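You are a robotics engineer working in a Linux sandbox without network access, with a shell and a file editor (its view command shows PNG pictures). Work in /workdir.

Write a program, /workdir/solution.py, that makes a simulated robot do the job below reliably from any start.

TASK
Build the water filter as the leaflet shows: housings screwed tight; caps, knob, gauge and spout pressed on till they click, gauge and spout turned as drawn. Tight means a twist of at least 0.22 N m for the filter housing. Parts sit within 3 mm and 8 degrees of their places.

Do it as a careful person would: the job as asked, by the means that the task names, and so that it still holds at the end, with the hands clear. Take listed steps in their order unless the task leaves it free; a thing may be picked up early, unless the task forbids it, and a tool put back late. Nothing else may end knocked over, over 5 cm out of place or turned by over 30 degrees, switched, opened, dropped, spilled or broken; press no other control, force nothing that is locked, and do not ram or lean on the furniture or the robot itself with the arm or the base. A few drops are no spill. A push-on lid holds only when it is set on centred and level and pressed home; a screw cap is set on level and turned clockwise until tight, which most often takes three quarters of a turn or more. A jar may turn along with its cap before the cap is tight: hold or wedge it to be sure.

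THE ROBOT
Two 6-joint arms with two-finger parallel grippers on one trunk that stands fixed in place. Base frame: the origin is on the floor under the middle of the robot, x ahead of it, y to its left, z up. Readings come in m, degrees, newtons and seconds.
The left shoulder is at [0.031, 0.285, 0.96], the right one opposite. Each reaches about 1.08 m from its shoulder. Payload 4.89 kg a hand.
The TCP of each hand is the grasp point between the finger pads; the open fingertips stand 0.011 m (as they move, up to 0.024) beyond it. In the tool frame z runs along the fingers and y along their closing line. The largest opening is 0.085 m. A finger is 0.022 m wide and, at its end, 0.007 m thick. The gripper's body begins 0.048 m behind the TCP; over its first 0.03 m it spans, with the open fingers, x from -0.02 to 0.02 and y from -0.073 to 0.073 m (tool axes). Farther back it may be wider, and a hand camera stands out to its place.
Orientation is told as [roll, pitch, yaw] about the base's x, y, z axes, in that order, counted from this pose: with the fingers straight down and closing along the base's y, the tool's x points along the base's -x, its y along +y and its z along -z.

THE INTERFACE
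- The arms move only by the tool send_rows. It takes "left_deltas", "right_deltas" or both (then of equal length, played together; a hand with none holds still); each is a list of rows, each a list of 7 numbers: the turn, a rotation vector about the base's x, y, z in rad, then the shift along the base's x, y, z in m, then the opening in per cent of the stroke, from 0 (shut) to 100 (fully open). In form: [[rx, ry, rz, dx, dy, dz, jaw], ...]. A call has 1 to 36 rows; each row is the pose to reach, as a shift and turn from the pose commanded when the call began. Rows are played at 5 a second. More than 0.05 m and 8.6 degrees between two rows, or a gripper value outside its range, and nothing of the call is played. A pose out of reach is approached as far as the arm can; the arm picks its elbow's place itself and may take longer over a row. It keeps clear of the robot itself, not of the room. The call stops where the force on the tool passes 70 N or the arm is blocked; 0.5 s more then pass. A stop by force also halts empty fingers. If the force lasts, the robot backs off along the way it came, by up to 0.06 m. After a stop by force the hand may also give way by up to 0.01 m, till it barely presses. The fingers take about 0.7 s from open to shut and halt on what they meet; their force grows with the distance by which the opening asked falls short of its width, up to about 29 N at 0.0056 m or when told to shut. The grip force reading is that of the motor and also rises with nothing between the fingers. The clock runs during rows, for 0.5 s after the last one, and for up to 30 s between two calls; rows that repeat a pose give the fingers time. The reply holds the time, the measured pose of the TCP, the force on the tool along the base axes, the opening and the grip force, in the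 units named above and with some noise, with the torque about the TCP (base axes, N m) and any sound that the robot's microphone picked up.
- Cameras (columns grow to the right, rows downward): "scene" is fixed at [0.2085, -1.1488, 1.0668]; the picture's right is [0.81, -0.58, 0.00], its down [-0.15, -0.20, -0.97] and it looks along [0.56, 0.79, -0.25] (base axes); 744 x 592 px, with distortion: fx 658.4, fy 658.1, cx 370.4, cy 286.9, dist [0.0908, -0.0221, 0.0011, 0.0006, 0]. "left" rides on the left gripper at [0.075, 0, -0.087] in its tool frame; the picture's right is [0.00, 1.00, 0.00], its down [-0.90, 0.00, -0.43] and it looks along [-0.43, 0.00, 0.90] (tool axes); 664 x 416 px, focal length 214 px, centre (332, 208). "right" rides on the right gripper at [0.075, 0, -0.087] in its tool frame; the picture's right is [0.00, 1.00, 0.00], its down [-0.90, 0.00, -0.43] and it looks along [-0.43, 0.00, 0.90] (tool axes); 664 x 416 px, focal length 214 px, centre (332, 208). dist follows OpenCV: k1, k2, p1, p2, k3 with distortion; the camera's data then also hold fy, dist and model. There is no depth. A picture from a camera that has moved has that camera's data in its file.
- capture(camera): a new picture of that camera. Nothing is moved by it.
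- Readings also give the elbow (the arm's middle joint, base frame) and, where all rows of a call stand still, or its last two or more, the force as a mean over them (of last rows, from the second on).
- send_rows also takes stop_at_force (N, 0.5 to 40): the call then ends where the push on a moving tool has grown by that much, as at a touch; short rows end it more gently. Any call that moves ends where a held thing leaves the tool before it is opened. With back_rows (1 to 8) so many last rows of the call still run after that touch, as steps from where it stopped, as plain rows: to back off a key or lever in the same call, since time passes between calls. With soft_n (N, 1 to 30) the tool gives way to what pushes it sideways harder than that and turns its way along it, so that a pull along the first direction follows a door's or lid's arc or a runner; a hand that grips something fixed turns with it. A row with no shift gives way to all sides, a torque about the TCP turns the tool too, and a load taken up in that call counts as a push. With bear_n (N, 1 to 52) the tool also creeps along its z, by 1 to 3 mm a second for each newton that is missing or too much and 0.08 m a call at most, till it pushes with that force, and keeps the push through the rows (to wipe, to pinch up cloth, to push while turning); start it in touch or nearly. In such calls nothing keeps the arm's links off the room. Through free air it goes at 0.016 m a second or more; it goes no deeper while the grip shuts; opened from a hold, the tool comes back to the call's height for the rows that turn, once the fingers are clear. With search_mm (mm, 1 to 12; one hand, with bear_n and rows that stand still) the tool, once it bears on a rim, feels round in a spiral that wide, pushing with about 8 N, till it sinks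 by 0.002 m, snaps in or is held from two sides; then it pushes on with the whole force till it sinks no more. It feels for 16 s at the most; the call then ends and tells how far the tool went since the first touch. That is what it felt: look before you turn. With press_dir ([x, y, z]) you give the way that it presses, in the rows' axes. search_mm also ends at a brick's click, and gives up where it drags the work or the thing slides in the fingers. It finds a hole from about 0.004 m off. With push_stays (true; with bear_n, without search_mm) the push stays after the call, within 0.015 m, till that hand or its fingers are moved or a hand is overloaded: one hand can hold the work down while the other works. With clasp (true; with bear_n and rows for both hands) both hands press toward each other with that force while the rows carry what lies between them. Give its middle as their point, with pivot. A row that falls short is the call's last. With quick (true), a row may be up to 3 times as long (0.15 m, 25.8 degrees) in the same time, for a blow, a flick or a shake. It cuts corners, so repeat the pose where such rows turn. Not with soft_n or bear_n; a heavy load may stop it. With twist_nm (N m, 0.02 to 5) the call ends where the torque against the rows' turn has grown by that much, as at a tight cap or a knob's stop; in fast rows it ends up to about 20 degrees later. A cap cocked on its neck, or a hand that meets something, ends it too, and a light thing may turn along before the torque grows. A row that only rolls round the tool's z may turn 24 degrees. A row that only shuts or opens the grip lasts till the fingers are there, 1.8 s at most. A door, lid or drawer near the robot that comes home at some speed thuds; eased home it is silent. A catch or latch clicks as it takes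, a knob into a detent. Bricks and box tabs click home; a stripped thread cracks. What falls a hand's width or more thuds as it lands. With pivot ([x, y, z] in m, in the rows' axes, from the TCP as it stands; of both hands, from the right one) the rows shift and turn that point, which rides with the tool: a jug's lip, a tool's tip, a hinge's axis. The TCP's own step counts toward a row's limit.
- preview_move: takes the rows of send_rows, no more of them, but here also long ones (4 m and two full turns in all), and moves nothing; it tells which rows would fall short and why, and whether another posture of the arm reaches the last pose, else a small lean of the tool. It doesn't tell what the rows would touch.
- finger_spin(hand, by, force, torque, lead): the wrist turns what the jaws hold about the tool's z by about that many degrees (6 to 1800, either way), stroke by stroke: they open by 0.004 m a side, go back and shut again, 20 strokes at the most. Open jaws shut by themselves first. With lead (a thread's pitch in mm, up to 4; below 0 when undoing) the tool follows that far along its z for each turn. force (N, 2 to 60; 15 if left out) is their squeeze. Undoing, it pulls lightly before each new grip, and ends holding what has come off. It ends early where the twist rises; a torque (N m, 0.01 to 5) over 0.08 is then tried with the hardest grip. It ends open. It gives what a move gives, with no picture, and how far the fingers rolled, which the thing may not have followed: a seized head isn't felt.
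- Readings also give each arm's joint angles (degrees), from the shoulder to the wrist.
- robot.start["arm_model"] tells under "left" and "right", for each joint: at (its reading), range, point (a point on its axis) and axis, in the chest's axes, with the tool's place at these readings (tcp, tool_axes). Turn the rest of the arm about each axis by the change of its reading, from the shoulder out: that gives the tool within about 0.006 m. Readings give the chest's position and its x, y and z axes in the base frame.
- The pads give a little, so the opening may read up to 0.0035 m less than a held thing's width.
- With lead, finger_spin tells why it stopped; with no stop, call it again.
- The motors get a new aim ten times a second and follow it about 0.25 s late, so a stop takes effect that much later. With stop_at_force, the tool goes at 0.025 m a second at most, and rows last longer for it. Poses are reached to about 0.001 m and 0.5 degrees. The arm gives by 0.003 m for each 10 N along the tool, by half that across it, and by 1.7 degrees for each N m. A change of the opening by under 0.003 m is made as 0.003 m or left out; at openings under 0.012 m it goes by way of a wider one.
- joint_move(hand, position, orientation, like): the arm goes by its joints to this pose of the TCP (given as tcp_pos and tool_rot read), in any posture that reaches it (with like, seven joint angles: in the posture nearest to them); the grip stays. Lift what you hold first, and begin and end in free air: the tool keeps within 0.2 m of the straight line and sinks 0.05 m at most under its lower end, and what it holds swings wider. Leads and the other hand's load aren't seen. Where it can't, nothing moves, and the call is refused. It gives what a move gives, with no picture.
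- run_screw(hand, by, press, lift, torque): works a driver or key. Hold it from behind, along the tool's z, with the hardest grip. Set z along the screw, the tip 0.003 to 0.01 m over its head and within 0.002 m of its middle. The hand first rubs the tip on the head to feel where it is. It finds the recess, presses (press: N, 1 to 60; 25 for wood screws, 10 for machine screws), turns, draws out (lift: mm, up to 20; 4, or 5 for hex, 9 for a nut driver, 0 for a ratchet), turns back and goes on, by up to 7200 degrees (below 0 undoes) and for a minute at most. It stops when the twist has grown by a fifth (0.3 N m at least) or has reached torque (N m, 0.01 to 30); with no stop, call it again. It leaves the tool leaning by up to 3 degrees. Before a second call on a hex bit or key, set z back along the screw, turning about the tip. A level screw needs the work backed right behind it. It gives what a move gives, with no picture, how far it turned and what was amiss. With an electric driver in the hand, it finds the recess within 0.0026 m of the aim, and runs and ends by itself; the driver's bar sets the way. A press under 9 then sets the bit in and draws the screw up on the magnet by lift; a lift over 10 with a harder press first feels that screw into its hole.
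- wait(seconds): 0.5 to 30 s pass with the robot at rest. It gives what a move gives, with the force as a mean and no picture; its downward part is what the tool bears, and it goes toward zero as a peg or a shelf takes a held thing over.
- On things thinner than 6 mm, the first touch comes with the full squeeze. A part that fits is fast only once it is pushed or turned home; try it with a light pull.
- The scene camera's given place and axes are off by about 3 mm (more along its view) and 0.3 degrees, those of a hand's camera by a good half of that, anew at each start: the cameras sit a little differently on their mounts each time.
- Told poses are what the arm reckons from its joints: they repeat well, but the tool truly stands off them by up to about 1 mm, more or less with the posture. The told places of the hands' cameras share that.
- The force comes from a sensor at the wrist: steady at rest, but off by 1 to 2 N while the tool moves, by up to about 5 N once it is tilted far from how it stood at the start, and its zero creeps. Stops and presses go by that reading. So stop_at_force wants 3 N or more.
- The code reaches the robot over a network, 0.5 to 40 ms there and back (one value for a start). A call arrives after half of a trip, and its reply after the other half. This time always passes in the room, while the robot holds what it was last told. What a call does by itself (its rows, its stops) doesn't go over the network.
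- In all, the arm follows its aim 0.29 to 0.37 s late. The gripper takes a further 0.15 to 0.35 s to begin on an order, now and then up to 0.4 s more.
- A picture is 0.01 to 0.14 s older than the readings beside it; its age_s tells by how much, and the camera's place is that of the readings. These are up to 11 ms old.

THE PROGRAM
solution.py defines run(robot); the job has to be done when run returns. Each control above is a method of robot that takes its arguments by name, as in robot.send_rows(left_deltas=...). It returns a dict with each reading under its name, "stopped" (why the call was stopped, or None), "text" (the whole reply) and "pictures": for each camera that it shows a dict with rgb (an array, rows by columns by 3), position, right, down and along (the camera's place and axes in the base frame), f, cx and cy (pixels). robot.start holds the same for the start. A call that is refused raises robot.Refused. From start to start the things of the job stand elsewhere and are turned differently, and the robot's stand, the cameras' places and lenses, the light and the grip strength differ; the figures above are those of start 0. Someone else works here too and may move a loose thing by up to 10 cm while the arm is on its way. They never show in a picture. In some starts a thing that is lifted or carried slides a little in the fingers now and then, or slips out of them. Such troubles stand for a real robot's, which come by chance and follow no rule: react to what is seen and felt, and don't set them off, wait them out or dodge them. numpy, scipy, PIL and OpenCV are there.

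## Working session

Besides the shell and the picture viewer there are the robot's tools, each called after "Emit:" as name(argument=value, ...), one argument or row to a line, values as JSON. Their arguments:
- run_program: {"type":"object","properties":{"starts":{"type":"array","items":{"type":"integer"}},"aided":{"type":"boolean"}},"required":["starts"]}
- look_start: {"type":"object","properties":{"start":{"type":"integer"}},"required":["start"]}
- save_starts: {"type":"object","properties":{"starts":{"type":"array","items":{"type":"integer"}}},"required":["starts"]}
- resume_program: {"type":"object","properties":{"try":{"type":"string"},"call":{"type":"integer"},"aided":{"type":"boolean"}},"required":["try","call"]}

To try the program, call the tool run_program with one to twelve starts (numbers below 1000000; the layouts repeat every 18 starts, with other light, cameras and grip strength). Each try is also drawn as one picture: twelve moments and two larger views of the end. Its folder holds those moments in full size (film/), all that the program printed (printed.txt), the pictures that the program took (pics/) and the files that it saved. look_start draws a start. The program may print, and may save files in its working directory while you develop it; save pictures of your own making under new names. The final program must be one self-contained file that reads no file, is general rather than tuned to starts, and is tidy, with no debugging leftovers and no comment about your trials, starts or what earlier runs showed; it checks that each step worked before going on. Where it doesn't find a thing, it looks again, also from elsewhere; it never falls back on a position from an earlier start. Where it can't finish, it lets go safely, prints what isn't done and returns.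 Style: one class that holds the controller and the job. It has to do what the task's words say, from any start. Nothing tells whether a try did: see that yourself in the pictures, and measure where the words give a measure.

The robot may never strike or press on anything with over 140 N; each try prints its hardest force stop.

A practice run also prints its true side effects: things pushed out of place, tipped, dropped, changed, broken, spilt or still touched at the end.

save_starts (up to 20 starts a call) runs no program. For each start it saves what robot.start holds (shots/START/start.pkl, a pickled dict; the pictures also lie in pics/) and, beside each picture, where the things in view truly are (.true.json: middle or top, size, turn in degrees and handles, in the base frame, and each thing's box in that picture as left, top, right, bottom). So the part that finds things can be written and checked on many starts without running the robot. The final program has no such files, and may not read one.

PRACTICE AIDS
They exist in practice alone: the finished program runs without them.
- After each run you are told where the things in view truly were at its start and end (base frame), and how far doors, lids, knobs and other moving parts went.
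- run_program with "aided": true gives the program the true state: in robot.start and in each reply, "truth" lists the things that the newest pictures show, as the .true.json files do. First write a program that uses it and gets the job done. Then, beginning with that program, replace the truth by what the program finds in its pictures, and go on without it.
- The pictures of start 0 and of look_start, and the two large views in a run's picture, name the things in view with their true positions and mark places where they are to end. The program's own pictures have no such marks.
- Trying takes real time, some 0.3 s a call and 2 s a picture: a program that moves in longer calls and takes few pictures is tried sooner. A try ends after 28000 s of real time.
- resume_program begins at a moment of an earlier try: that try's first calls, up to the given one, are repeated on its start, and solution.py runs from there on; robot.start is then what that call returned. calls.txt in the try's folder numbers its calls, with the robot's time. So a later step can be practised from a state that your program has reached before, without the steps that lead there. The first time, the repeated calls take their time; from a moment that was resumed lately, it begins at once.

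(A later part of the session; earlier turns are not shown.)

```bash
cd /workdir && cat src/b_vision.py
```

```text
# Vision

def project(view, points):
    local = (points - view.place) @ view.axes.T
    return view.centre + view.f * local[..., :2] / np.maximum(local[..., 2:], 1e-3)


def sample(image, pixels):
    rows = pixels.reshape(-1, pixels.shape[-2], 2).astype(np.float32)
    found = [cv2.remap(image, rows[first:first + 30000], None, cv2.INTER_LINEAR)
             for first in range(0, len(rows), 30000)]
    return np.concatenate(found).reshape(pixels.shape[:-1] + image.shape[2:])


def hidden(view, bodies):
    """The view without the pixels that the bodies (each a set of points) cover."""
    free = view.free.copy()
    for points in bodies:
        border = cv2.convexHull(np.clip(project(view, points), -9999, 9999).round().astype(np.int32))
        cv2.fillConvexPoly(free, border, 0)
        cv2.polylines(free, [border], True, 0, 3)
    return Record(**{**vars(view), 'free': free})


def remounted(view, mount):
    """The view with its camera shifted (mm) and turned along and about its own axes."""
    return Record(**{**vars(view), 'place': view.place + mount[:3] @ view.axes / 1000,
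                     'axes': pose(0, *mount[3:])[:3, :3] @ view.axes})


def blurred(view):
    """The view with wide edges, for a coarse search."""
    return Record(**{**vars(view), 'grain': cv2.GaussianBlur(view.grain, (0, 0), 2)})


def make_view(picture, tool, opening):
    """A picture with its camera, edge directions and colour classes; the hand itself is masked out."""
    rgb = picture['rgb'].astype(np.float32)
    left, _, right = np.linalg.svd([picture['right'], picture['down'], picture['along']])
    view = Record(place=np.array(picture['position']), axes=left @ right, f=picture['f'],
                  centre=(picture['cx'] - 0.5, picture['cy'] - 0.5),
                  free=np.pad(np.ones(np.subtract(rgb.shape[:2], 6), np.uint8), 3))
    view = hidden(view, apply(tool, corners(hand_boxes(opening)[:7])))
    view.rgb = picture['rgb']  #D

    pixels = cv2.blur(rgb, (5, 5))[view.free > 0]
    darkest = pixels.min(1)
    low, high = np.percentile(darkest, [80, 96])
    rgb /= pixels[(darkest >= low) & (darkest <= high)].mean(0)

    even = cv2.GaussianBlur(np.sqrt(rgb), (0, 0), 0.6)
    grey = even.mean(2, keepdims=True)
    view.shades = np.dstack([grey, 2 * (even - grey)])
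    smooth = cv2.GaussianBlur(view.shades, (0, 0), 0.7)
    gx, gy = (cv2.Sobel(smooth, -1, *order, scale=1 / 8) for order in ((1, 0), (0, 1)))
    xx, yy, xy = (gx * gx).sum(2), (gy * gy).sum(2), (gx * gy).sum(2)
    energy = xx + yy + max(6 * float(np.median((xx + yy)[view.free > 0])), 0.006 ** 2)
    view.grain = np.dstack([(xx - yy) / energy, 2 * xy / energy])

    logs = np.log(cv2.blur(rgb, (3, 3)) + 0.004)
    red, blue, light = logs[..., 0] - logs[..., 1], logs[..., 2] - logs[..., 1], logs.mean(2)
    view.tints = np.dstack([red, blue, light])
    plain = (abs(red) < 0.17) & (abs(blue) < 0.3)
    classes = {'red': (red > 0.5) & (blue > -0.7), 'yellow': (red > 0) & (blue + 2 * red < -0.15),
               'teal': (red < -0.3) & (blue < 0.22), 'blue': (red < -0.3) & (blue > 0.25),
               'white': plain & (light - 2 * blue > -0.8), 'black': plain & (light - 2 * blue < -0.65),
               'grey': plain, 'wood': red - blue > 0.42,
               'busy': cv2.blur(norm(view.grain, axis=2) * view.free, (15, 15)) > 0.16}
    view.classes = {name: mask.astype(np.uint8) for name, mask in classes.items()}
    return view


def outline(view, shape, shifts=None):
    """Where a shape's edges lie in the picture, which way they run there, and which of them face the camera.

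    With shifts, all three are given for each shift.
    """
    shape = placed(shape, np.c_[view.axes, -view.axes @ view.place]).T[:, None]
    points = shape[:3].copy()
    if shifts is not None:
        shape = shape.astype(np.float32)
        points = shape[:3] + (view.axes @ shifts.T).astype(np.float32)[..., None]
    along, round_ = shape[3:6], shape[12, 0] != 0
    seen = np.minimum((points * shape[6:9]).sum(0), (points * shape[9:12]).sum(0)) <= 0
    if round_.any():
        axis, radius = along[..., round_], shape[12][:, round_]
        side = np.cross(points[..., round_], axis, axis=0)
        distance = np.sqrt((side * side).sum(0)) + 1e-9
        sine = np.clip(radius / distance, -1, 1)
        points[..., round_] += radius / distance * (side * np.sqrt(1 - sine ** 2) + np.cross(side, axis, axis=0) * sine)
        seen[:, round_] &= abs(sine) < 0.8
    flat = points[:2] / np.maximum(points[2], 1e-3)
    run = along[:2] - flat * along[2]
    run /= np.sqrt((run * run).sum(0)) + 1e-12
    found = np.dstack([view.f * flat[0] + view.centre[0], view.f * flat[1] + view.centre[1]]), np.dstack(run), seen
    return found if shifts is not None else [each[0] for each in found]


def in_sight(view, shape):
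    """Which of a shape's edges face the camera and are not covered."""
    pixels, _, seen = outline(view, shape)
    return seen & (sample(view.free, pixels[None])[0] > 0)


def average(views, points, shifts, doubt, measure):
    """For each shift of the points, the mean of what the nearby views measure on their free pixels.

    The doubt is the share of one view's worth of nothing that is added, so that little evidence counts little.
    """
    shifts = np.zeros((1, 3)) if shifts is None else shifts
    total, count = np.zeros(len(shifts)), np.full(len(shifts), doubt * len(points))
    for view in views:
        near = norm(points.mean(0) + shifts - view.place, axis=1) < 0.44
        if near.any():
            pixels, values, seen = measure(view, shifts[near])
            seen = seen * sample(view.free, pixels)
            total[near] += (values * seen).sum(1)
            count[near] += seen.sum(1)
    return total / count


def agreement(view, pixels, run):
    """Near 1 where an edge of the picture runs the given way, near -1 where one runs across it."""
    grain, x, y = sample(view.grain, pixels), run[..., 0], run[..., 1]
    return grain[..., 0] * (y * y - x * x) - 2 * grain[..., 1] * x * y


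def match(views, shape, shifts=None):
    """How well the pictures' edges run along those of the shape, from about 0 to 1, for each shift."""
    def measure(view, near):
        pixels, run, seen = outline(view, shape, near)
        return pixels, agreement(view, pixels, run), seen
    return average(views, shape[:, :3], shifts, 0.15, measure)


def share(views, colour, spots, shifts=None):
    """The share of the spots that show this colour, for each shift."""
    def measure(view, near):
        pixels = project(view, spots + near[:, None])
        return pixels, sample(view.classes[colour], pixels), 1.0
    return average(views, spots, shifts, 0.15, measure)


def nearest_edges(view, shape, reach):
    """For each sample of a shape: the strongest edge within reach (pixels), its normal and its weight."""
    pixels, run, seen = outline(view, shape)
    normal = np.c_[-run[:, 1], run[:, 0]]
    steps = np.arange(-reach - 1, reach + 1.01, 0.5)
    lines = pixels[:, None] + steps[:, None] * normal[:, None]
    profile = sum(sample(view.shades, lines + side * run[:, None]) for side in (-1, 0, 1)) / 3
    slope = norm(profile[:, 2:] - profile[:, :-2], axis=2)
    before, here, after, steps = slope[:, :-2], slope[:, 1:-1], slope[:, 2:], steps[2:-2]
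    peaks = np.where((here >= after) & (here > before), here, 0) * np.exp(-0.5 * (steps / reach) ** 2)
    best = np.arange(len(pixels)), peaks.argmax(1)
    curve = np.minimum(before[best] - 2 * here[best] + after[best], -1e-6)
    offsets = steps[best[1]] + 0.25 * np.clip((before[best] - after[best]) / curve, -2, 2)
    edges = pixels + offsets[:, None] * normal
    free = sample(view.free, np.stack([pixels, edges])).min(0)
    return edges, normal, np.clip(peaks.max(1) / 0.04, 0, 1) * seen * free


def fit(model, spread, reaches):
    """The values that lay model(values), a list of views and shapes, onto the pictures' edges.

    The spread tells how far each value is expected from zero; one without spread stays there.
    """
    basis = np.diag(np.array(spread, float))[np.nonzero(spread)]
    units = np.zeros(len(basis))
    for reach in reaches:
        found = [nearest_edges(view, shape, reach) for view, shape in model(units @ basis)]
        edges, normals, weights = (np.concatenate(column) for column in zip(*found))

        def misses(at):
            return ((np.vstack([outline(*pair)[0] for pair in model(at @ basis)]) - edges) * normals).sum(1)

        miss = misses(units)
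        slopes = np.array([(misses(units + 0.01 * axis) - miss) / 0.01 for axis in np.eye(len(units))]).T
        step = np.zeros(len(units))
        for _ in range(8):
            weighted = slopes.T * weights / (1 + ((miss + slopes @ step) / (reach / 5)) ** 2)
            step = -np.linalg.solve(weighted @ slopes + np.eye(len(units)), weighted @ miss + units)
        units = units + step
    return units @ basis


def align(views, shape, start, frame, spread, reaches=(2.5, 2, 1.5, 1.5)):
    """The match and the pose of a shape, fitted from a start by shifts and turns in the given frame."""
    def model(change):
        moved = placed(shape, nudged(start, change, frame))
        return [(view, moved) for view in views]
    found = nudged(start, fit(model, spread, reaches), frame)
    return match(views, placed(shape, found))[0], found


def shows_yaw(kind, matrix):
    return bool(kind.period) or 8 < tilt(matrix) < 172


def align_resting(views, kind, start):
    """The match and the pose of a part that keeps its height and, but for its sway, its tilt."""
    spread = [3, 3, 0, kind.sway, kind.sway, 5 * shows_yaw(kind, start)]
    return align(views, kind.shape, start, pose(middle(kind, start)), spread)


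def align_freely(views, kind, start, sway):
    """The match and the pose of a part that may be raised and, by about the sway, tilted otherwise."""
    return align(views, kind.shape, start, pose(middle(kind, start)), [3, 3, 3, sway, sway, 8], (5, 4, 3, 2, 1.5))


def best_of(fits):
    return max(fits, key=lambda entry: entry[0])


def scan(views, shape, starts, shifts, cost=0.0):
    """The start and shift, as one pose, at which the shape matches best; the cost is taken off per metre."""
    scores = [match(views, placed(shape, start), shifts) - cost * norm(shifts, axis=1) for start in starts]
    start, shift = np.unravel_index(np.argmax(scores), np.shape(scores))
    return pose(shifts[shift]) @ starts[start]


def crispness(views, shape):
    """Like the match, but only edges that lie within a fraction of a pixel count."""
    def measure(view, _):
        pixels, run, seen = outline(view, shape)
        edges = nearest_edges(view, shape, 3)[0]
        return pixels[None], agreement(view, pixels, run) * np.exp(-((edges - pixels) ** 2).sum(1)), seen
    return average(views, shape[:, :3], None, 0.15, measure)[0]


def identify(views, kind, guess, level):
    """The pose of a part near a guess that lies any way, on or a little over this level."""
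    centre = middle(kind, guess)
    coarse, shifts = [blurred(view) for view in views], lattice(15, 3, range(0, 29, 4))
    step, thinned = 15 if kind.height < 0.05 else 9, kind.shape[::len(kind.shape) // 40]
    fits = []
    for lean, spin in {*kind.rests, *product(range(0, kind.most_tilt + 1, step), [spin for _, spin in kind.rests])}:
        usual, expected = (lean, spin) in kind.rests, abs(lean - tilt(guess)) < 10
        count = 360 * (1 if kind.period and kind is not GAUGE else np.sin(np.radians(lean))) // step + 1
        starts = [pose([*centre[:2], level]) @ lying(kind, lean, spin, yaw) for yaw in np.arange(count) * 360 / count]
        scores = np.array([match(coarse, placed(thinned, start), shifts) for start in starts])
        for index in np.argsort(-scores.max(1))[:6 if usual else 2]:
            found = align_freely(views, kind, pose(shifts[scores[index].argmax()]) @ starts[index], 1 if usual else 6)[1]
            fits.append((crispness(views, placed(kind.shape, found)) + 0.03 * usual + 0.03 * expected, found))
    FITS[:] = fits  #D
    return laid_flat(views, kind, best_of(fits)[1])


def laid_flat(views, kind, found):
    """The pose, set at the nearest right angle on the nearest level if it matches about as well so."""
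    flat = leaned(found, 90 * round(tilt(found) / 90), middle(kind, found))
    level = min(LEVELS, key=lambda level: abs(level - lowest(kind, flat)))
    score, flat = align_resting(views, kind, resting(kind, flat, level))
    return flat if score > match(views, placed(kind.shape, found))[0] - 0.08 else found


FITS, WAYS = [], []  #D
def settle(views, kind, guess):
    """The match and the pose of a loose part near a guess, at the same tilt and height."""
    yaws = range(-9, 10, 3) if shows_yaw(kind, guess) else [0]
    starts = [nudged(guess, [0, 0, 0, 0, 0, yaw], pose(middle(kind, guess))) for yaw in yaws]
    return align_resting(views, kind, scan(views, kind.shape, starts, lattice(9, 1)))


def search(views, kind, colour, cells, most, lean, spin):
    """The best matches and poses of a part on any of the cells, at this tilt or, if it can't rest so, about so."""
    rest, aslant = lying(kind, lean, spin), (lean, spin) not in kind.rests
    anchor = kind.spots[0] if kind.core is None else kind.spots[0] * UP
    cells = cells + apply(rest, anchor)[2] * UP
    for gate in dict.fromkeys(['busy', colour]):
        cells = cells[share(views, gate, np.zeros((1, 3)), cells) > 0.45]
    if kind.core is not None and lean < 8:
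        cells = cells[np.argsort(-match(views, placed(kind.core[::2], pose(-anchor)), cells))[:800]]
    period = 360 if lean % 180 else 0 if kind is GAUGE else kind.period
    scanned, found = [blurred(view) for view in views] if aslant else views, []
    for yaw in np.arange(0, period or 1, 6 if kind is SPOUT else 10):
        turned = pose(yaw=yaw) @ rest
        turned[:3, 3] -= apply(turned, anchor)
        shape = placed(kind.shape, turned)
        places = cells[share(views, colour, apply(turned, kind.spots), cells) > 0.5]
        for thinning, keep in ((7, 500), (3, 80)):
            places = places[np.argsort(-match(scanned, shape[::thinning], places))[:keep]]
        found += [(score, place, turned) for score, place in zip(match(scanned, shape, places), places)]
    best = []
    for _, place, turned in sorted(found, key=lambda entry: -entry[0]):
        start = turned.copy()
        start[:3, 3] += place
        if len(best) < most and all(norm((start - other)[:2, 3]) > 0.02 for other in best):
            best.append(start)
    fits = [align_freely(views, kind, start, 8) if aslant else align_resting(views, kind, start) for start in best]
    beside = ring_of(0.007, 0, 24)  # a match on a long straight edge is just as good a little farther along
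    return [(score, found) for score, found in fits
            if score > match(views, placed(kind.shape, found), beside).max() + 0.08]


def tints_at(views, points):
    """The mean redness, blueness and lightness at the points, over the views that show them."""
    pixels = [project(view, points)[None] for view in views]
    weights = [sample(view.free, at)[0, :, None] / norm(points[0] - view.place) ** 2 + 1e-6
               for view, at in zip(views, pixels)]
    return sum(sample(view.tints, at)[0] * weight for view, at, weight in zip(views, pixels, weights)) / sum(weights)


def bore_seen(views, matrix):
    """From -1 to 1: whether the underside of a part in this pose is darker in its middle than at its rim."""
    votes, weights = 0.0, 0.3
    for view in views:
        toward = view.place - matrix[:3, 3]
        facing = max(-matrix[:3, 2] @ toward / norm(toward), 0)
        inner, outer = (np.median(tints_at([view], apply(matrix, ring_of(radius, 0, 16)))[:, 2])
                        for radius in (0.003, 0.007))
        votes += facing * np.clip((outer - inner - 0.25) / 0.15, -1, 1)
        weights += facing
    return votes / weights


def right_way_up(views, kind, found):
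    """The match and the pose of a small part, turned end for end if its outline and its bore tell so.

    The tray upside down has no edge that it lacks upright, so it needs a clearly better match to count.
    """
    fits = [settle(views, kind, start) for start in (found, found @ pose(kind.height * UP, pitch=180))]
    WAYS[:] = [(round(s, 2), round(crispness(views, placed(kind.shape, p)), 2), round(bore_seen(views, p), 2), round(tilt(p))) for s, p in fits]  #D
    return max(fits, key=lambda fit: fit[0] + (0.05 * fit[1][2, 2] if kind is TRAY else 0.2 * bore_seen(views, fit[1])))


def read_dial(views, gauge):
    """The gauge's pose, turned so that the red, yellow and green band of its dial lies as in its shape."""
    red, blue, _ = tints_at(views, apply(gauge, ring_of(10.5, 24, 360) / 1000)).T
    angles = (np.arange(360) + 30) % 360 - 30
    bands = [angles < 22, (22 <= angles) & (angles < 67), (67 <= angles) & (angles < 210)]
    pairs = [(red, 1.0 * bands[0] + 0.2 * bands[1] - 0.7 * bands[2]), (blue, -1.0 * bands[1] - 0.4 * bands[2])]
    scores = sum(np.array([(seen - seen.mean()) @ np.roll(drawn, turn) for turn in range(360)]) for seen, drawn in pairs)
    return gauge @ pose(yaw=scores.argmax())
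```

```bash
cd /workdir && sed -n 1,380p src/c_class.py
```

```text
class FilterBuilder:
    """The controller and the job.

    One hand works at a time. A part is 'loose', 'started' on its thread, 'placed' or, once that has been seen,
    'done'. A setback that can be made good is raised as a RuntimeError, and a lost thing as a LookupError.
    """

    def __init__(self, robot):
        self.robot = robot
        self.reply = robot.start
        self.hand = 'left'
        self.opening = STROKE
        self.held = None
        self.idle_force = self.idle_torque = np.zeros(3)
        self.mounts = {}
        self.base = None
        self.tops = self.ground = np.full(MAP.shape[:2], DECK)
        self.back = np.inf
        self.homes = []
        self.rails = []
        self.liked_yaw = 0
        self.parts = [Record(number=number, name=name, kind=kind, colour=colour, socket=socket, state='loose',
                             seat=pose([*place, height - TABLE], yaw=yaw), pose=None, grip=None, home=None,
                             left_at=None, radius=np.inf, leads=[], doubts=[], pushed=False)
                      for number, (name, kind, colour, socket, place, height, yaw) in enumerate(STEPS)]

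    def log(self, *words):  #D
        with open('log.txt', 'a') as f:  #D
            print('%6.1f %5.0f' % (self.reply.get('time', 0), time.process_time()), *words, file=f)  #D
  #D
    def note(self, tag, part, score, matrix, view=None, shapes=None):  #D
        centre = middle(part.kind, matrix) if part else apply(matrix, [0, 0, 0.026])  #D
        truth = [t for t in self.truth or [] if norm(np.array(t['centre']) - centre) < 0.04 and  #D
                 (part.name.strip(' 123').split()[-1] if part else 'base') in t['name']]  #D
        told = ''  #D
        if truth:  #D
            t = min(truth, key=lambda t: norm(np.array(t['centre']) - centre))  #D
            told = 'err %s yaw %.0f tilt %s' % (np.round(1000 * (centre - t['centre']), 1), t['yaw'], t['tilt'])  #D
        self.log('  ', tag, '%.2f' % score, np.round(1000 * centre, 1), 'tilt %.1f yaw %.1f' % (tilt(matrix), heading(matrix)), told)  #D
        if view is not None:  #D
            image = cv2.resize((255 * (view.rgb[..., ::-1] / 255.0) ** 0.6).astype(np.uint8), None, fx=3, fy=3, interpolation=cv2.INTER_CUBIC)  #D
            for shape in shapes or [placed(part.kind.shape, matrix)]:  #D
                pixels, _, seen = outline(view, shape)  #D
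                for x, y in np.clip(pixels[seen] * 3 + 1, -999, 9999).round().astype(int).tolist():  #D
                    cv2.circle(image, (x, y), 1, (0, 255, 0), -1)  #D
            x, y = np.clip(project(view, centre) * 3, [250, 250], [1742, 998]).astype(int)  #D
            cv2.imwrite('d_%06.1f_%s_%s.jpg' % (self.reply.get('time', 0), part.name.replace(' ', ''), tag), image[y - 250:y + 250, x - 250:x + 250])  #D
  #D
    def tell(self, part, start, goal, best):  #D
        kind = part.kind  #D
        self.log('   plan', best.hand, 'cost %.1f' % best.cost, 'lean %.0f' % (180 - tilt(best.grip)), 'yaw %.0f -> %.0f' % (heading(start @ best.grip), heading(goal @ best.spin @ best.grip)), (1000 * best.grip[:3, 3]).round(1), 'gaps %.0f %.0f' % (1000 * self.gap(hand_boxes(kind.to_grip), (start @ best.grip)[None], part)[0], 1000 * self.gap(hand_boxes(kind.to_free), (goal @ best.spin @ best.grip)[None], part)[0]))  #D
  #D
    def inject(self, part, start, end):  #D
        if not hasattr(self, 'rng'):  #D
            self.rng, self.dropped = np.random.default_rng(int(1e4 * self.robot.start['left_tcp_pos'][0]) + TEST.get('seed', 0)), set()  #D
        if apart(start, end)[0] > 0.1 and part.name not in self.dropped:  #D
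            self.dropped.add(part.name)  #D
            if self.rng.random() < TEST.get('drop', 0) and any(w in part.name for w in TEST.get('which', [''])):  #D
                count = int(np.clip(1.5 * max(apart(start, end)[0] / 0.045, apart(start, end)[1] / 7) + 1, 4, 35))  #D
                times = np.arange(1, count + 1) / count  #D
                tools = between(self.hand, start, end, times ** 2 * (3 - 2 * times))[0]  #D
                first = int(self.rng.uniform(0.05, 0.6) * count)  #D
                rows = [[*Rotation.from_matrix(t[:3, :3] @ start[:3, :3].T).as_rotvec().tolist(), *(t - start)[:3, 3].tolist(), 0.0 if n < first else 100 * part.kind.to_free / STROKE] for n, t in enumerate(tools[:first + 3])]  #D
                self.reply = self.robot.send_rows(**{f'{self.hand}_deltas': rows})  #D
                self.opening = part.kind.to_free  #D
                self.log('INJECTED DROP', part.name, self.tool()[:3, 3].round(3), self.reply.get('heard'))  #D
                self.lose(part)  #D
                raise RuntimeError('it slipped out of the fingers')  #D
  #D
    # The job

    def build(self):
        try:
            self.get_bearings()
            for part in self.parts:
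                if TEST:  #D
                    if 'groups' in TEST: TEST['only'], TEST['which'] = TEST['groups'][int(1e4 * abs(self.robot.start['right_tcp_pos'][0])) % len(TEST['groups'])]  #D
                    if any(w in part.name for w in TEST.get('only', [''])) and self.reply['time'] < TEST.get('until', 1e9):  #D
                        try:  #D
                            self.install(part)  #D
                        except (RuntimeError, LookupError) as trouble:  #D
                            self.log('GAVE UP', part.name, trouble)  #D
                            print('GAVE UP', part.name, trouble)  #D
                            self.get_free()  #D
                    continue  #D
                self.install(part)
        except (RuntimeError, LookupError, self.robot.Refused) as trouble:
            print(f'Stopped: {trouble}.')
            self.log('STOPPED', trouble)  #D
        try:
            self.get_free()
            self.park()
        except (RuntimeError, self.robot.Refused) as trouble:
            print(f'The {self.hand} hand could not be parked: {trouble}.')
        left = [part.name for part in self.parts if part.state != 'done']
        print('Not done: ' + ', '.join(left) + '.' if left else 'The water filter is built.')
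        self.log('END', left)  #D

    def install(self, part):
        """Works on a part till it is seen in its place; later tries turn the hand other ways."""
        upset = False
        for yaw in 2 * (0, 0, 0, 50, -50, 90, -90):
            self.log('==', part.name)  #D
            self.tries = getattr(self, 'tries', []) + [part.name]  #D
            if TEST and (self.tries.count(part.name) > 6 or self.reply['time'] > TEST.get('until', 1e9) + 150): break  #D
            self.liked_yaw = yaw
            try:
                if upset:
                    upset = False
                    self.get_free()
                    self.check_base()
                if part.state == 'loose':
                    self.fetch(part)
                if part.state == 'started':
                    self.screw(part)
                if part.state == 'placed':
                    self.confirm(part)
                if part.state == 'done':
                    return
            except RuntimeError as setback:
                print(f'{part.name}: {setback}.')
                self.log('SETBACK', setback)  #D
                upset = True
        raise RuntimeError(f'the {part.name} could not be fitted')

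    def fetch(self, part):
        """Takes a loose part to its socket or, if that can't be done in one go, a step nearer to it."""
        views = self.inspect(part)
        plan = self.plan(part, part.pose, self.entry_pose(part), direct=True)
        if plan:
            self.tell(part, part.pose, self.entry_pose(part), plan)  #D
            self.pick(part, plan, views)
            self.insert(part, plan)
        else:
            self.rearrange(part, views)

    def entry_pose(self, part):
        """Where the hand takes a part: a housing to the top of the thread, a seal over the rim of its neck."""
        return raised(self.base @ part.seat, {'screw': THREAD_TRAVEL, 'drop': 0.025}.get(part.kind.finish, 0))

    def sight_seated(self, part, views):
        """Whether the views show a part in its place, and by how much it is turned there."""
        kind, seat = part.kind, self.base @ part.seat
        sway = 1 if kind.period == 360 else 3
        yaws = np.arange(-kind.period / 2, kind.period / 2) if kind.period and kind is not GAUGE else [0]
        start = scan(views, kind.shape, [seat @ pose(yaw=yaw) for yaw in yaws], np.zeros((1, 3)))
        spread = [2, 2, 1, sway, sway, 4 if kind.period else 0]
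        score, found = align(views, kind.shape, start, pose(middle(kind, seat)), spread, (4, 3, 2, 1.5))
        if kind is GAUGE:
            found = read_dial(views, found)
        self.note('confirm%d' % len(views), part, score, found, views[-1])  #D
        local = inv(seat) @ found
        askew = wrap(heading(local), kind.period) if kind.period else 0
        self.log('      seat off', (1000 * local[:3, 3]).round(1), 'askew %.1f' % askew)  #D
        if kind.period == 360: self.log('   askew %.1f' % askew)  #D
        return score > kind.least - 0.13 and norm(local[:3, 3]) < 0.0025 and tilt(local) < 6, askew

    def take_hold(self, part, plan, views):
        kind, before = part.kind, part.pose
        self.use(plan.hand)
        lift = self.lift_over(part, before @ plan.grip)
        self.travel(raised(before @ plan.grip, lift), kind.to_grip)
        close = self.look()
        if part.state == 'loose':
            self.leave(part, before)
            if not self.sight(part, [*views, close]) or match([close], placed(kind.shape, part.pose)) < kind.least / 2:
                raise RuntimeError('it is no longer where it was')
            if apart(before, part.pose)[1] > 15:
                raise RuntimeError('it lies otherwise than it seemed')
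        tool = part.pose @ plan.grip
        self.move(raised(tool, lift - 0.008))
        self.tare()
        self.move(tool, step=0.006, stop_at_force=6)
        if self.tool()[2, 3] - tool[2, 3] > 0.002:
            raise RuntimeError('the fingers met something on the way down')
        self.ease()
        self.squeeze(part)
        part.grip = inv(part.pose) @ self.tool()

    def pick(self, part, plan, views):
        """Grips a part, lifts it a little and, if it is under the spout's arch or rubs on a thing, takes it aside."""
        self.take_hold(part, plan, views)
        height = part.kind.entry + HOVER if self.on_base(part.pose[:3, 3]) else 0.025
        self.move(raised(self.tool(), height), step=0.015)
        shifts = sorted(lattice(50, 10), key=norm)
        tools = np.array([pose(shift) @ self.tool() for shift in shifts])
        gaps = self.gap(part.kind.box, tools @ inv(part.grip))
        if gaps[0] < 0.002:
            gaps = np.minimum(gaps, self.gap(hand_boxes(part.kind.width), tools))
            self.log('   aside', shifts[np.argmax((gaps > 0.008) & reachable(self.hand, tools))])  #D
            self.move(tools[np.argmax((gaps > 0.008) & reachable(self.hand, tools))], step=0.01)

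    def insert(self, part, plan):
        kind = part.kind
        for _ in range(3):
            goal = self.line_up(part, lambda: self.entry_pose(part) @ plan.spin, kind.entry, on_base=True)
            if self.push_home(part, goal):
                break
            self.ease()
            self.move(raised(self.tool(), kind.entry + HOVER - self.height_over(part, goal)), step=0.015)
        else:
            raise RuntimeError('it does not go home')
        if kind.finish == 'screw':
            part.pose, part.state = goal, 'started'
            return
        part.pose, part.state = self.base @ part.seat, 'placed'
        self.release()
        self.withdraw(part)

    def height_over(self, part, goal):
        return (self.tool() - goal @ part.grip)[2, 3]

    def lower(self, part, goal, enough):
        """Lowers the held part onto its goal, and feels for the way in if it stops more than enough short."""
        kind = part.kind
        if any(w in part.name for w in TEST.get('offset', [])) and not hasattr(part, 'misaimed'):  #D
            part.misaimed = np.random.default_rng(int(self.reply['time'] * 10)).uniform(0, 7)  #D
            goal = pose(0.0016 * np.array([np.cos(part.misaimed), np.sin(part.misaimed), 0])) @ goal @ pose(yaw=2 * (kind is GRID))  #D
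            self.log('MISAIM', np.cos(part.misaimed).round(2), np.sin(part.misaimed).round(2))  #D
            self.move(raised(goal @ part.grip, kind.entry + HOVER))  #D
        if any(w in part.name for w in TEST.get('twist', [])) and not hasattr(part, 'twisted'):  #D
            part.twisted, goal = True, goal @ pose(yaw=12)  #D
            self.move(raised(goal @ part.grip, kind.entry + HOVER))  #D
        if kind is GRID:
            return self.tap_in(part, goal)
        self.move(raised(goal @ part.grip, -0.014 if kind is SEAL else -0.004), step=0.005, stop_at_force=5)
        self.log('   lowered: short %.1f' % (1000 * self.height_over(part, goal)), self.reading('force'))  #D
        if kind is not SEAL and self.height_over(part, goal) > enough:
            self.bear(10, search_mm=4)
            self.log('   searched: short %.1f' % (1000 * self.height_over(part, goal)), self.reading('force'))  #D
            self.ease(sideways=True)
            if kind.period == 360 and part.state == 'loose' and self.height_over(part, goal) < enough:
                self.aim(part)

    def aim(self, part):
        """Turns the gauge or the spout, which may have rolled in the fingers, on its post till it points as drawn."""
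        for _ in range(3):
            self.sight_held(self.look())
            found = self.tool() @ inv(part.grip)
            askew = wrap(heading(found) - heading(self.base @ part.seat))
            self.log('   aim: askew %.1f' % askew)  #D
            tool = nudged(self.tool(), [0, 0, 0, 0, 0, -askew], pose(found[:3, 3]))
            if abs(askew) < 2.5 or self.gap(hand_boxes(part.kind.to_free), tool[None])[0] < 0.001:
                return
            self.move(tool, twist_nm=0.5)

    def tap_in(self, part, goal):
        """Lowers the grid in small steps and, where it meets the rim of the tray, moves it away from the touch."""
        for yaw in (0, 0, 0, 0, 2, 2, -2, -2):
            tool = goal @ pose(yaw=yaw) @ part.grip
            self.move(raised(tool, part.kind.entry + 0.003))
            self.tare()
            for depth in range(5):
                self.play([raised(tool, part.kind.entry - depth / 1000)] * 3)
                push = (self.reading('force') - self.idle_force)[2]
                self.log('      step', depth, '%.1f' % push, (self.reading('wrist_torque') - self.idle_torque).round(3))  #D
                if push > 1.5:
                    break
            else:
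                return self.move(raised(tool, -0.004), step=0.002, stop_at_force=3.5)
            touch = np.cross(UP, self.reading('wrist_torque') - self.idle_torque) / push
            self.log('   tapped: short %.1f' % (1000 * self.height_over(part, goal)), (1000 * touch).round())  #D
            goal = pose(-0.001 * touch / max(norm(touch), 0.015)) @ goal
            self.move(raised(tool, part.kind.entry + 0.003))

    def push_home(self, part, goal):
        """Sets the held part into its socket and, if it is one to be pressed on, presses till it clicks."""
        if part.kind.finish != 'press':
            self.lower(part, goal, 0.002)
            return self.height_over(part, goal) < 0.002
        self.lower(part, goal, 0.006)
        for force in (18, 26, 34):
            if part.state == 'loose' and -0.004 < self.height_over(part, goal) < 0.006:
                self.bear(force)
                self.log('   pressed', force, 'short %.1f' % (1000 * self.height_over(part, goal)), self.reading('force'), part.state)  #D
        return part.state == 'placed' or self.is_fast()

    def is_fast(self):
        """Whether the held part stays where it is in a light pull."""
        self.ease()
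        start = self.tool()
        self.play([raised(start, 0.003)] * 4)
        pull = (self.idle_force - self.reading('force'))[2]
        self.log('   pull %.1f' % pull)  #D
        self.play([start] * 2)
        return pull > 1.5


    def confirm(self, part):
        """Checks in one picture or, if in doubt, in three that the part sits in its place, and helps if it does not."""
        kind, views = part.kind, [self.look()]
        seated, askew = self.sight_seated(part, views)
        if not seated or abs(askew) > 3.5:
            views += [self.look_at(part, self.liked_yaw + yaw) for yaw in (-40, 40)]
            self.sight_base(views)
            seated, askew = self.sight_seated(part, views)
        if (seated or kind.finish == 'press') and abs(askew) < 6:
            part.state = 'done'
        elif kind.finish == 'press':
            self.turn_true(part, askew)
        elif kind is SEAL and not part.pushed:
            self.push_down(part)
        else:
            if kind.finish != 'screw':
                part.state, part.pushed = 'loose', False
                self.leave(part, part.pose)
            raise RuntimeError('it is not seen in its place')

    def turn_true(self, part, askew):
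        """Grips the gauge or the spout again and turns it on its post till it points as drawn."""
        seat = self.base @ part.seat
        part.pose = seat @ pose(yaw=askew)
        goal = part.pose @ pose(yaw=-np.clip(askew, -45, 45))
        plan = self.plan(part, part.pose, goal, direct=True)
        if not plan:
            raise RuntimeError('there is no way to turn it')
        self.tell(part, part.pose, goal, plan)  #D
        self.take_hold(part, plan, [])
        self.move(goal @ part.grip, twist_nm=0.5)
        self.log('   turned', self.reading('force') - self.idle_force, self.reading('wrist_torque') - self.idle_torque)  #D
        self.bear(26)  # a twist can spring the catch
        part.pose = goal
        self.release()
        self.withdraw(part)

    def push_down(self, part):
        """Pushes a seal that hangs on its neck down, with a finger on either side of the neck."""
        opening, part.pushed = 0.0495, True
        for yaw in (0, 90):
            grips = [pose(yaw=yaw + turn) @ tool_pose(0.0055 * UP, pitch=lean) @ pose(-fingertip(opening) * UP)
                     for lean in (0, -8, 8, -16, 16) for turn in (0, 180)]
            tools = part.pose @ np.array(grips)
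            for hand in sorted(SIDES, key=lambda hand: hand != self.hand):
                free = np.isfinite(self.costs(hand, part, tools, opening, lift=0.04))
                if free.any():
                    self.use(hand)
                    self.travel(raised(tools[free.argmax()], 0.04), opening)
                    self.move(tools[free.argmax()], step=0.005, stop_at_force=8)
                    self.log('   pushed down', (1000 * (self.tool() - tools[free.argmax()])[2, 3]).round(1))  #D
                    self.move(raised(self.tool(), 0.04), step=0.02)
                    break

    def rearrange(self, part, views):
        """Sets a part down elsewhere, a step nearer to a pose from which it can be fitted."""
        kind, seat = part.kind, self.entry_pose(part)
        spots = self.free_spots(part) if self.can_grip(part) else []
        for (lean, spin), spot in product(kind.rests[:3 if tilt(part.pose) > 45 else 1], spots):
            choices = []
            stands = self.stands(part, [spot])
            for rest in [pose(spot) @ lying(kind, lean, spin, yaw) for yaw in range(0, 360, 30)] if lean > 8 else stands:
                plan = lean < tilt(part.pose) + 45 and self.plan(part, part.pose, rest)
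                then = plan and self.plan(part, rest, seat if lean < 8 else stands[0] if lean < 135 else rest, lean < 8)
                if then:
                    choices.append((plan.cost + then.cost, plan, rest))
            if choices:
                _, plan, rest = min(choices, key=lambda choice: choice[0])
                self.log('   rearrange', round(tilt(rest)), rest[:3, 3].round(3), round(heading(rest)), len(choices))  #D
                self.tell(part, part.pose, rest, plan)  #D
                self.pick(part, plan, views)
                return self.set_down(part, rest @ plan.spin)
        self.make_room(part)

    def can_grip(self, part, without=()):
        """Whether a hand can grip a part where it lies, if these other parts were away."""
        poses = [other.pose for other in without]
        for other in without:
            other.pose = None
        plan = self.plan(part, part.pose, part.pose)
        for other, place in zip(without, poses):
            other.pose = place
        return bool(plan)

    def neighbours(self, part, reach):
        """The loose parts that come later and lie within reach of a part, the nearest first."""
        def distance(other):
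            return norm((apply(other.pose, other.kind.hull) - middle(part.kind, part.pose))[:, :2], axis=1).min()
        known = [other for other in self.parts[part.number + 1:] if other.pose is not None]
        return sorted((other for other in known if distance(other) < reach), key=distance)

    def make_room(self, part):
```

```bash
cd /workdir && sed -n 381,760p src/c_class.py
```

```text
        """Moves one of the neighbours that keep the hand from a part."""
        near = [other for other in self.neighbours(part, 0.09) if self.can_grip(other)]
        for group in [[other] for other in near] + [near] * (len(near) > 1):
            if self.can_grip(part, without=group):
                self.log('   make room:', group[0].name)  #D
                return self.rearrange(group[0], self.inspect(group[0]))
        raise RuntimeError('there is no way to grip it')

    def stands(self, part, spots):
        """Poses in which a part stays upright: on the free spots or, for the spout, on its peg and turned to the open."""
        if part.kind is SPOUT:
            stands = [pose(part.home[:3, 3], yaw=yaw) for yaw in range(0, 360, 30)]
            others = self.obstacles(part)[:, :2]
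            return sorted(stands, key=lambda stand: norm(others - apply(stand, [0, 0.05, 0])[:2], axis=1).min())[-5:]
        over = 0.006 * UP * (part.kind is SEAL)  # the fingertips stand out under a seal
        return [pose(spot + over) @ lying(part.kind, 0, yaw=heading(self.entry_pose(part)) + yaw)
                for spot in spots for yaw in ((0, 90, 180, 270) if part.kind.period else (0,))]

    def set_down(self, part, goal):
        on_peg = part.kind is SPOUT and tilt(goal) < 8
        self.line_up(part, lambda: goal, part.kind.entry if on_peg else 0.005, on_base=False)
        if on_peg:
            self.lower(part, goal, 0.004)
        else:
            self.move(raised(goal @ part.grip, -0.01), step=0.003, stop_at_force=3.5)
        part.pose = self.tool() @ inv(part.grip)
        self.leave(part, part.pose)
        self.release()
        self.withdraw(part)

    def put_aside(self, part):
        """Puts a held part back where it stood or, if that was no good place, upright on a free spot."""
        goals = np.array([part.pose] + [stand @ spin for stand in self.stands(part, self.free_spots(part))
                                        for spin in SPINS[:9 if part.kind.period else 36]])
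        costs = self.costs(self.hand, part, goals @ part.grip, part.kind.to_free, lift=0.03)
        costs[0] += 9 if self.on_base(part.pose[:3, 3]) or tilt(part.pose) > 8 else -2
        self.set_down(part, goals[costs.argmin()])

    def get_free(self):
        """Puts aside what the hand holds, or else lets go of it, and lifts the hand clear."""
        part = self.held
        if part and part.state == 'loose':
            try:
                self.put_aside(part)
            except RuntimeError:
                if self.held:
                    self.move(raised(self.tool(), -0.17), step=0.006, stop_at_force=4)
                    part.pose = None
                    self.leave(part, self.tool() @ inv(part.grip))
        self.release()
        if self.tool()[2, 3] < 0.89:
            self.move(self.within_reach(raised(self.tool(), 0.9 - self.tool()[2, 3])), step=0.025)

    def leave(self, part, place):
        """Notes where a part was last known, so that it is looked at closely and, if need be, sought round there."""
        part.left_at, part.radius, part.leads = middle(part.kind, place), 0.17, []

    def lose(self, part):
        """Notes that the held part is gone; one that fell over its socket is first looked for there."""
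        self.held = None
        if part.state == 'loose':
            seat, part.pose = self.base @ part.seat, None
            self.leave(part, self.tool() @ inv(part.grip))
            if norm((part.left_at - seat[:3, 3])[:2]) < 0.012:
                falls_home = part.kind.finish in ('set', 'drop')
                part.pose, part.state = (seat, 'placed') if falls_home else (self.entry_pose(part), 'loose')

    # Screwing

    def screw(self, part):
        """Turns a housing clockwise, stroke by stroke, till it bears the twist that is asked."""
        hand, start = self.plan_strokes(part)
        snug = False
        for _ in range(20):
            if not self.held:
                self.grip_again(part, hand, start)
                self.tare()
                self.squeeze(part)
            axis = pose(part.pose[:3, 3])
            if snug and self.tighten(axis):
                part.pose, part.state = self.base @ part.seat, 'placed'
                self.release()
                self.withdraw(part)
                return
            arc = axis @ np.array([pose(yaw=-5 * n) for n in range(1, 34)]) @ inv(axis) @ self.tool()
            arc = arc[:np.argmin([*np.isfinite(self.costs(self.hand, part, arc, HOUSING.to_free)), False])]
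            if len(arc) > 2:
                before = heading(self.tool())
                snug = bool(self.play(arc, bear_n=4, press_dir=[0, 0, -1], twist_nm=0.15))
                turned = wrap(before - heading(self.tool()) - 90) + 90
                self.log('   stroke', self.hand, round(turned), snug, self.reading('tcp_pos'), self.reading('force'), self.reading('wrist_torque'))  #D
                part.pose[2, 3] = max(part.pose[2, 3] - THREAD_PITCH * turned / 360, TABLE + part.seat[2, 3])
            self.release()
        raise RuntimeError('it does not get tight')

    def grip_again(self, part, hand, grip):
        """Brings the open fingers round a housing, at the start of a stroke."""
        part.pose = pose(part.pose[:3, 3]) @ pose(yaw=heading(self.base))
        tool = part.pose @ grip
        if hand == self.hand and apart(tool, self.tool())[0] < 0.012 and abs(tilt(tool) - tilt(self.tool())) < 3:
            self.move(tool)
        else:
            self.withdraw(part)
            self.use(hand)
            self.travel(raised(tool, self.lift_over(part, tool)), HOUSING.to_grip)
            self.sight_base([self.look()])
            part.pose[:2, 3] = self.entry_pose(part)[:2, 3]
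            self.move(part.pose @ grip, step=0.006, stop_at_force=6)

    def tighten(self, axis):
        for _ in range(14):
            self.play([axis @ pose(yaw=-2) @ inv(axis) @ self.tool()])
            self.log('   tighten %.3f' % (self.reading('wrist_torque') - self.idle_torque)[2], self.reply.get('heard'))  #D
            if abs(self.reading('wrist_torque') - self.idle_torque)[2] >= TIGHT:
                return True
        return False

    def plan_strokes(self, part):
        """The hand, and its first grip, that can turn the housing farthest with the least lean."""
        choices = []
        for hand, lean in product(SIDES, (0, -8, -16, -24)):
            grips = SPINS @ grip_on(HOUSING, lean)
            seat = self.base @ part.seat
            free = np.isfinite(self.costs(hand, part, seat @ grips, HOUSING.to_grip, lift=0.05))
            for first, grip in enumerate(grips):
                length = np.argmin([*free[first - np.arange(18)], False])
                worth = length + lean / 4 + 3 * (hand == self.hand) - abs(wrap(heading(seat @ grip) - 80)) / 360
                if length > 3:
                    choices.append((worth, hand, grip))
        if not choices:
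            raise RuntimeError('no hand can turn it')
        return max(choices, key=lambda choice: choice[0])[1:]

    # Planning

    def base_shape(self):
        """The edges that show on the base as it is now: its open sockets and the parts on it."""
        done = [part for part in self.parts if part.state == 'done']
        housed = [part.seat[0, 3] for part in done if part.kind is HOUSING]
        shapes = [placed(part.socket, pose([*part.seat[:2, 3], 0])) for part in self.parts
                  if part.socket is not None and part.state != 'done']
        shapes += [placed(part.kind.shape, part.seat) for part in done
                   if not (part.kind is CARTRIDGE or part.kind is RING) or part.seat[0, 3] not in housed]
        return np.vstack(shapes)

    def on_base(self, points, margin=0.0):
        return (abs(apply(inv(self.base), points)[..., :2]) < DECK_HALF + margin).all(-1)

    def obstacles(self, but=None):
        """Points on all that stands on the table; the space under the spout's arch counts as taken."""
        bodies = [np.zeros((0, 3)), *self.rails]
        for part in self.parts:
            if part.socket is not None and self.base is not None:
                bodies.append(apply(self.base, hull_of(part.socket) + [*part.seat[:2, 3], 0]))
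            if part.pose is not None and part is not but and part is not self.held:
                bodies.append(apply(part.pose, part.kind.hull))
                if part.kind is SPOUT:
                    bodies += [bodies[-1][::3] - drop * UP for drop in (0.03, 0.06, 0.09)]
        return np.vstack(bodies)

    def ground_at(self, points):
        cells = np.clip(((points[..., :2] - MAP[0, 0]) / CELL).round().astype(int), 0, np.array(MAP.shape[:2]) - 1)
        return self.ground[cells[..., 0], cells[..., 1]]

    def headroom(self, boxes, frames):
        """How far the boxes stay over the ground and before the things at the back of the table."""
        points = corners(boxes).reshape(-1, 3) @ frames[:, :3, :3].transpose(0, 2, 1) + frames[:, None, :3, 3]
        before = self.back + 0.5 * (points[..., 2] - TABLE) - points[..., 0]
        return np.minimum(points[..., 2] - self.ground_at(points), before).min(1)

    def gap(self, boxes, frames, but=None):
        """How far the boxes stay from the parts and the sockets."""
        points = self.obstacles(but)
        swept = corners(boxes).reshape(-1, 3) @ frames[:, :3, :3].transpose(0, 2, 1) + frames[:, None, :3, 3]
        near = ((points > swept.min((0, 1)) - 0.03) & (points < swept.max((0, 1)) + 0.03)).all(1)
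        return distance_to_boxes(points[near], boxes, frames)

    def costs(self, hand, part, tools, opening, lift=0.0):
        """How awkward each tool pose is for gripping or freeing a part; infinite where it can't be."""
        opened, shut = hand_boxes(opening), hand_boxes(part.kind.width)
        fine = reachable(hand, tools) & reachable(hand, raised(tools, lift))
        fine &= (abs(tools[:, 2, 1]) < 0.45) & (tools[:, 2, 2] < -0.5)
        fine &= self.headroom(np.vstack([opened[:2], shut[:2]]), tools) > part.kind.graze
        fine &= self.headroom(opened[2:], tools) > 0.008
        gaps = np.zeros(len(tools))
        opened[:2, 1, 2] += part.kind.graze - 0.002  # the fingertips may come as near to a thing as to the ground
        if fine.any():
            gaps[fine] = self.gap(opened, tools[fine], but=part)
        costs = 300 * np.maximum(0.012 - gaps, 0) + abs(heading(tools) - self.liked_yaw) / 150
        costs += 10 * abs(tools[:, 2, 1]) + 1 + tools[:, 2, 2]
        return np.where(gaps > 0.002, costs, np.inf)

    def plan(self, part, start, goal, direct=False):
        """The best hand and grip to take a part from a start to a goal, and how it is then turned there.

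        A direct plan leads into the part's socket, for which the hand may only lean a little.
        """
        kind, options = part.kind, []
        if kind is SPOUT and abs(start[2, 0]) > 0.7 > abs(start[2, 1]):
            kind = FLAT_SPOUT
        elif kind is TRAY and tilt(start) > 135:
            kind = UPTURNED_TRAY
        elif kind is CAP and abs(start[2, 2]) + abs(goal[2, 2]) < 0.3:  # it may also be taken by its two ends
            grip = pose(kind.height / 2 * UP, roll=90) @ pose((0.003 - fingertip(kind.height)) * UP)
            options = [(6, hand, grip @ pose(yaw=yaw)) for hand in SIDES for yaw in (0, 180)]
        variants = [(0, 12 * n) if kind is SEAL else (4.5 * n, 0) for n in (0, 1, -1, 2, -2)]
        if direct:
            variants = variants[:1 if kind is SEAL else 3]
        for hand, lean, back, (aside, roll) in product(SIDES, range(-180, 180, 5), range(0, 9, 2), variants):
            slant = max(abs(abs(lean) - tilt(matrix)) for matrix in (start, goal))
            depth = kind.depth - back / 1000
            reach = kind.pinch - depth * np.cos(np.radians(lean)) - 0.011 * abs(np.sin(np.radians(lean)))
            if slant < 58 and (abs(lean) < 31 or not direct) and depth > kind.least_depth and reach >= kind.floor:
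                effort = slant / 10 + back / 2 + 1000 * max(min(kind.depth, 0.001) - depth, 0) + abs(aside) / 3
                effort += (hand != self.hand) / 2
                options.append((effort, hand, grip_on(kind, lean, back / 1000, aside / 1000, roll)))
        sides, alike = kind.sides, np.arange(0, 36, kind.period // 10 or 1)
        ends = (sides[:, None] + alike) % 36
        over = kind.entry + HOVER + 0.02
        lift = max(kind.height - kind.pinch + 0.04, goal[2, 3] + over - start[2, 3])
        best = Record(cost=np.inf)
        for effort, hand, grip in sorted(options, key=lambda option: option[0]):
            if effort >= best.cost:
                break
            grips = SPINS @ grip
            picks = self.costs(hand, part, start @ grips[sides], kind.to_grip, lift)
            if effort + picks.min() >= best.cost:
                continue
            places = self.costs(hand, part, goal @ grips, kind.to_free, over)
            totals = effort + picks[:, None] + places[ends]
            side, turn = np.unravel_index(totals.argmin(), totals.shape)
            if totals.min() < best.cost:
                best = Record(cost=totals.min(), hand=hand, grip=grips[sides[side]], spin=SPINS[alike[turn]])
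        return best if best.cost < np.inf else None

    def free_spots(self, part):
        """A few level places among the parts' first places, far from everything and near this part."""
        spots = np.dstack([MAP, self.ground])[::4, ::4].reshape(-1, 3)
        border = cv2.convexHull(np.float32(self.homes))
        spots = spots[[cv2.pointPolygonTest(border, (x, y), False) > 0 for x, y, _ in spots.tolist()]]
        around = self.ground_at(spots[:, None] + np.vstack([ring_of(0.015, 0), ring_of(0.035, 0, 16)]))
        spots = spots[(around == spots[:, 2:]).all(1) & (spots[:, 2] <= BOARD)]
        room = np.array([norm(self.obstacles(part)[:, :2] - spot[:2], axis=1).min() for spot in spots])
        worth = np.minimum(room, 0.11) - 0.08 * norm(spots - part.pose[:3, 3], axis=1)
        chosen, taken = [], [part.pose[:3, 3]] if tilt(part.pose) < 8 else []
        for index in np.argsort(-worth):
            if room[index] > 0.035 and all(norm(spots[index] - other) > 0.07 for other in chosen + taken):
                chosen.append(spots[index])
        return chosen[:6]

    def lift_over(self, part, tool):
        """How far a tool that grips the part has to rise till its fingers are well over it."""
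        tips = apply(tool, corners(hand_boxes(part.kind.width)[:2]))
        return apply(part.pose, part.kind.hull)[:, 2].max() + 0.02 - tips[..., 2].min()

    def within_reach(self, tool, span=0.8):
        """The pose, drawn toward the shoulder as far as is needed to reach it."""
        inward = np.array([0.06, 0.42 * SIDES[self.hand], tool[2, 3]]) - tool[:3, 3]
        tools = np.array([pose(share * inward) @ tool for share in np.arange(0, 0.4, 0.005)])
        return tools[np.argmax(reachable(self.hand, tools, span, 180))]

    # Seeing

    def look(self):
        shot = self.robot.capture(camera=self.hand)
        self.truth = shot.get('truth')  #D
        __import__('pickle').dump(dict(tool=self.tool(), width=self.reading('gripper_width'), hand=self.hand, mounts=self.mounts, base=self.base, truth=self.truth, back=self.back, homes=self.homes, rails=self.rails, held=self.held and self.held.name, parts=[{k: v for k, v in vars(p).items() if k not in ('kind', 'socket')} for p in self.parts]), open('k_%06.1f.pkl' % self.reply.get('time', 0), 'wb'))  #D
        view = make_view(shot['pictures'][self.hand], self.tool(), self.reading('gripper_width'))
        view.hand = self.hand
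        return remounted(view, self.mounts.get(self.hand, np.zeros(6)))

    def look_at(self, part, yaw):
        points = apply(part.pose, part.kind.hull)
        place = np.array([*points.mean(0)[:2], max(points[:, 2].max(), BOARD + part.kind.height) + 0.05])
        if abs(place[1] - self.base[1, 3]) > 0.19:
            self.use('left' if place[1] > self.base[1, 3] else 'right')
        return self.look_from(place, yaw)

    def look_from(self, place, yaw):
        """A picture with the open hand at this place or, if there is no room, higher up."""
        for lift in np.arange(0, 0.2, 0.015):
            tool = self.within_reach(tool_pose(place + lift * UP, pitch=-10, yaw=yaw) @ pose([0.01, 0, 0]))
            body = hand_boxes(STROKE), tool[None]
            if min(self.gap(*body)[0], self.headroom(*body)[0]) > 0.02:
                break
        self.travel(tool, STROKE)
        return self.look()

    def look_round(self, yaw):
        """Pictures of the whole table."""
        views = []
        for hand in sorted(SIDES, key=lambda hand: hand != self.hand):
            self.use(hand)
            for x, y in SURVEY[hand]:
                self.travel(self.within_reach(tool_pose([x, y, 0.912], pitch=-10 * (yaw == 0), yaw=yaw)), STROKE)
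                views.append(self.look())
        return views

    def get_bearings(self):
        """Finds the base, measures on it how the hand cameras sit, maps the table and finds the parts."""
        for yaw in (0, 50, -50):
            views = self.look_round(yaw)
            if self.find_base(views):
                break
        else:
            raise LookupError('the base was not found')
        for hand in sorted(SIDES, key=lambda hand: hand != self.hand):
            self.calibrate(hand)
        views = [remounted(view, self.mounts[view.hand]) for view in views]
        self.map_table(views)
        self.find_parts(views)
        found = [part for part in self.parts if part.pose is not None]
        self.homes = [part.home[:2, 3] for part in found] + [self.base[:2, 3]]
        self.back = max(x for x, _ in self.homes) + 0.065
        self.find_rails(views)
        np.save('ground.npy', self.ground)  #D

    def find_base(self, views):
        """Takes each likely neck for each of the three in turn, and tries the base at all yaws about it."""
        cells = np.dstack([MAP, np.full(MAP.shape[:2], TABLE)]).reshape(-1, 3)
        necks = [found[:3, 3] for _, found in search(views, NECK, 'grey', cells, 10, 0, 0)]
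        if not necks:
            return False
        shape = self.base_shape()
        starts = [pose(yaw=yaw) @ pose([-u, -v, 0]) for yaw in range(0, 360, 2) for u, v in NECKS]
        start = scan(views, shape[::2], starts, np.array(necks))
        score, base = align(views, shape, start, start, [3, 3, 0, 0, 0, 2], (4, 3, 2, 1.5))
        self.note('base', None, score, base)  #D
        if score > 0.3:
            self.base = base
        return score > 0.3

    def calibrate(self, hand):
        self.use(hand)
        place = apply(self.base, [-0.05 - 0.08 * SIDES[hand], -0.035, 0.145])
        views = []
        for yaw in np.array([-80, 0, 80]) - 25 * SIDES[hand]:
            self.travel(self.within_reach(tool_pose(place, yaw=yaw)), STROKE)
            views.append(self.look())
        shape = self.base_shape()

        def model(values):
            moved = placed(shape, nudged(self.base, values[:6], self.base))
            return [(remounted(view, values[6:]), moved) for view in views]

        values = fit(model, [3, 3, 0, 0, 0, 3, 3, 3, 4, 0.3, 0.3, 0.3], (8, 6, 5, 4, 3, 2, 1.5, 1.5))
        self.base, self.mounts[hand] = nudged(self.base, values[:6], self.base), values[6:]
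        self.note('calibrate %s' % values.round(1), None, np.mean([match([v], s) for v, s in model(values * np.repeat([0, 1], 6))]), self.base)  #D

    def map_table(self, views):
        """Maps the height of the ground: the table, the base's deck and the wooden boards."""
        cells = np.dstack([MAP, np.full(MAP.shape[:2], BOARD)])
        wood = share(views, 'wood', np.zeros((1, 3)), cells.reshape(-1, 3)).reshape(MAP.shape[:2]) > 0.2
        wood = cv2.morphologyEx(np.uint8(wood & ~self.on_base(cells)), cv2.MORPH_OPEN, np.ones((5, 5)))
        boards = np.zeros_like(wood)
        for border in cv2.findContours(wood, cv2.RETR_EXTERNAL, cv2.CHAIN_APPROX_SIMPLE)[0]:
            rectangle = cv2.minAreaRect(border)
            if min(rectangle[1]) * CELL > 0.12:
                cv2.fillConvexPoly(boards, cv2.boxPoints(rectangle).round().astype(np.int32), 1)
        self.tops = np.where(boards, BOARD, TABLE)
        self.shift_base(self.base)

    def shift_base(self, base):
        """Takes the base, with all that has been put on it, to be in this pose."""
        for part in self.parts:
            if part.state != 'loose':
                part.pose = base @ inv(self.base) @ part.pose
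        self.base = base
        self.ground = np.where(self.on_base(np.dstack([MAP, self.tops])), DECK, self.tops)

    def find_rails(self, views):
        """Finds which way the pairs of rails run on which seals lie."""
        places = [part.pose[:3, 3] for part in self.parts
                  if part.kind is SEAL and part.pose is not None and abs(part.pose[2, 3] - RAILS) < 0.004]
        choices = [[placed(RAIL_PAIR, pose(place, yaw=yaw)) for place in places] for yaw in range(180)]
        pairs = max(choices, key=lambda pairs: sum(match(views, pair)[0] for pair in pairs))
        self.rails = [pair[:, :3] for pair in pairs]

    def find_parts(self, views):
        """Keeps the loose parts that are still seen where they were, and searches for the others."""
```

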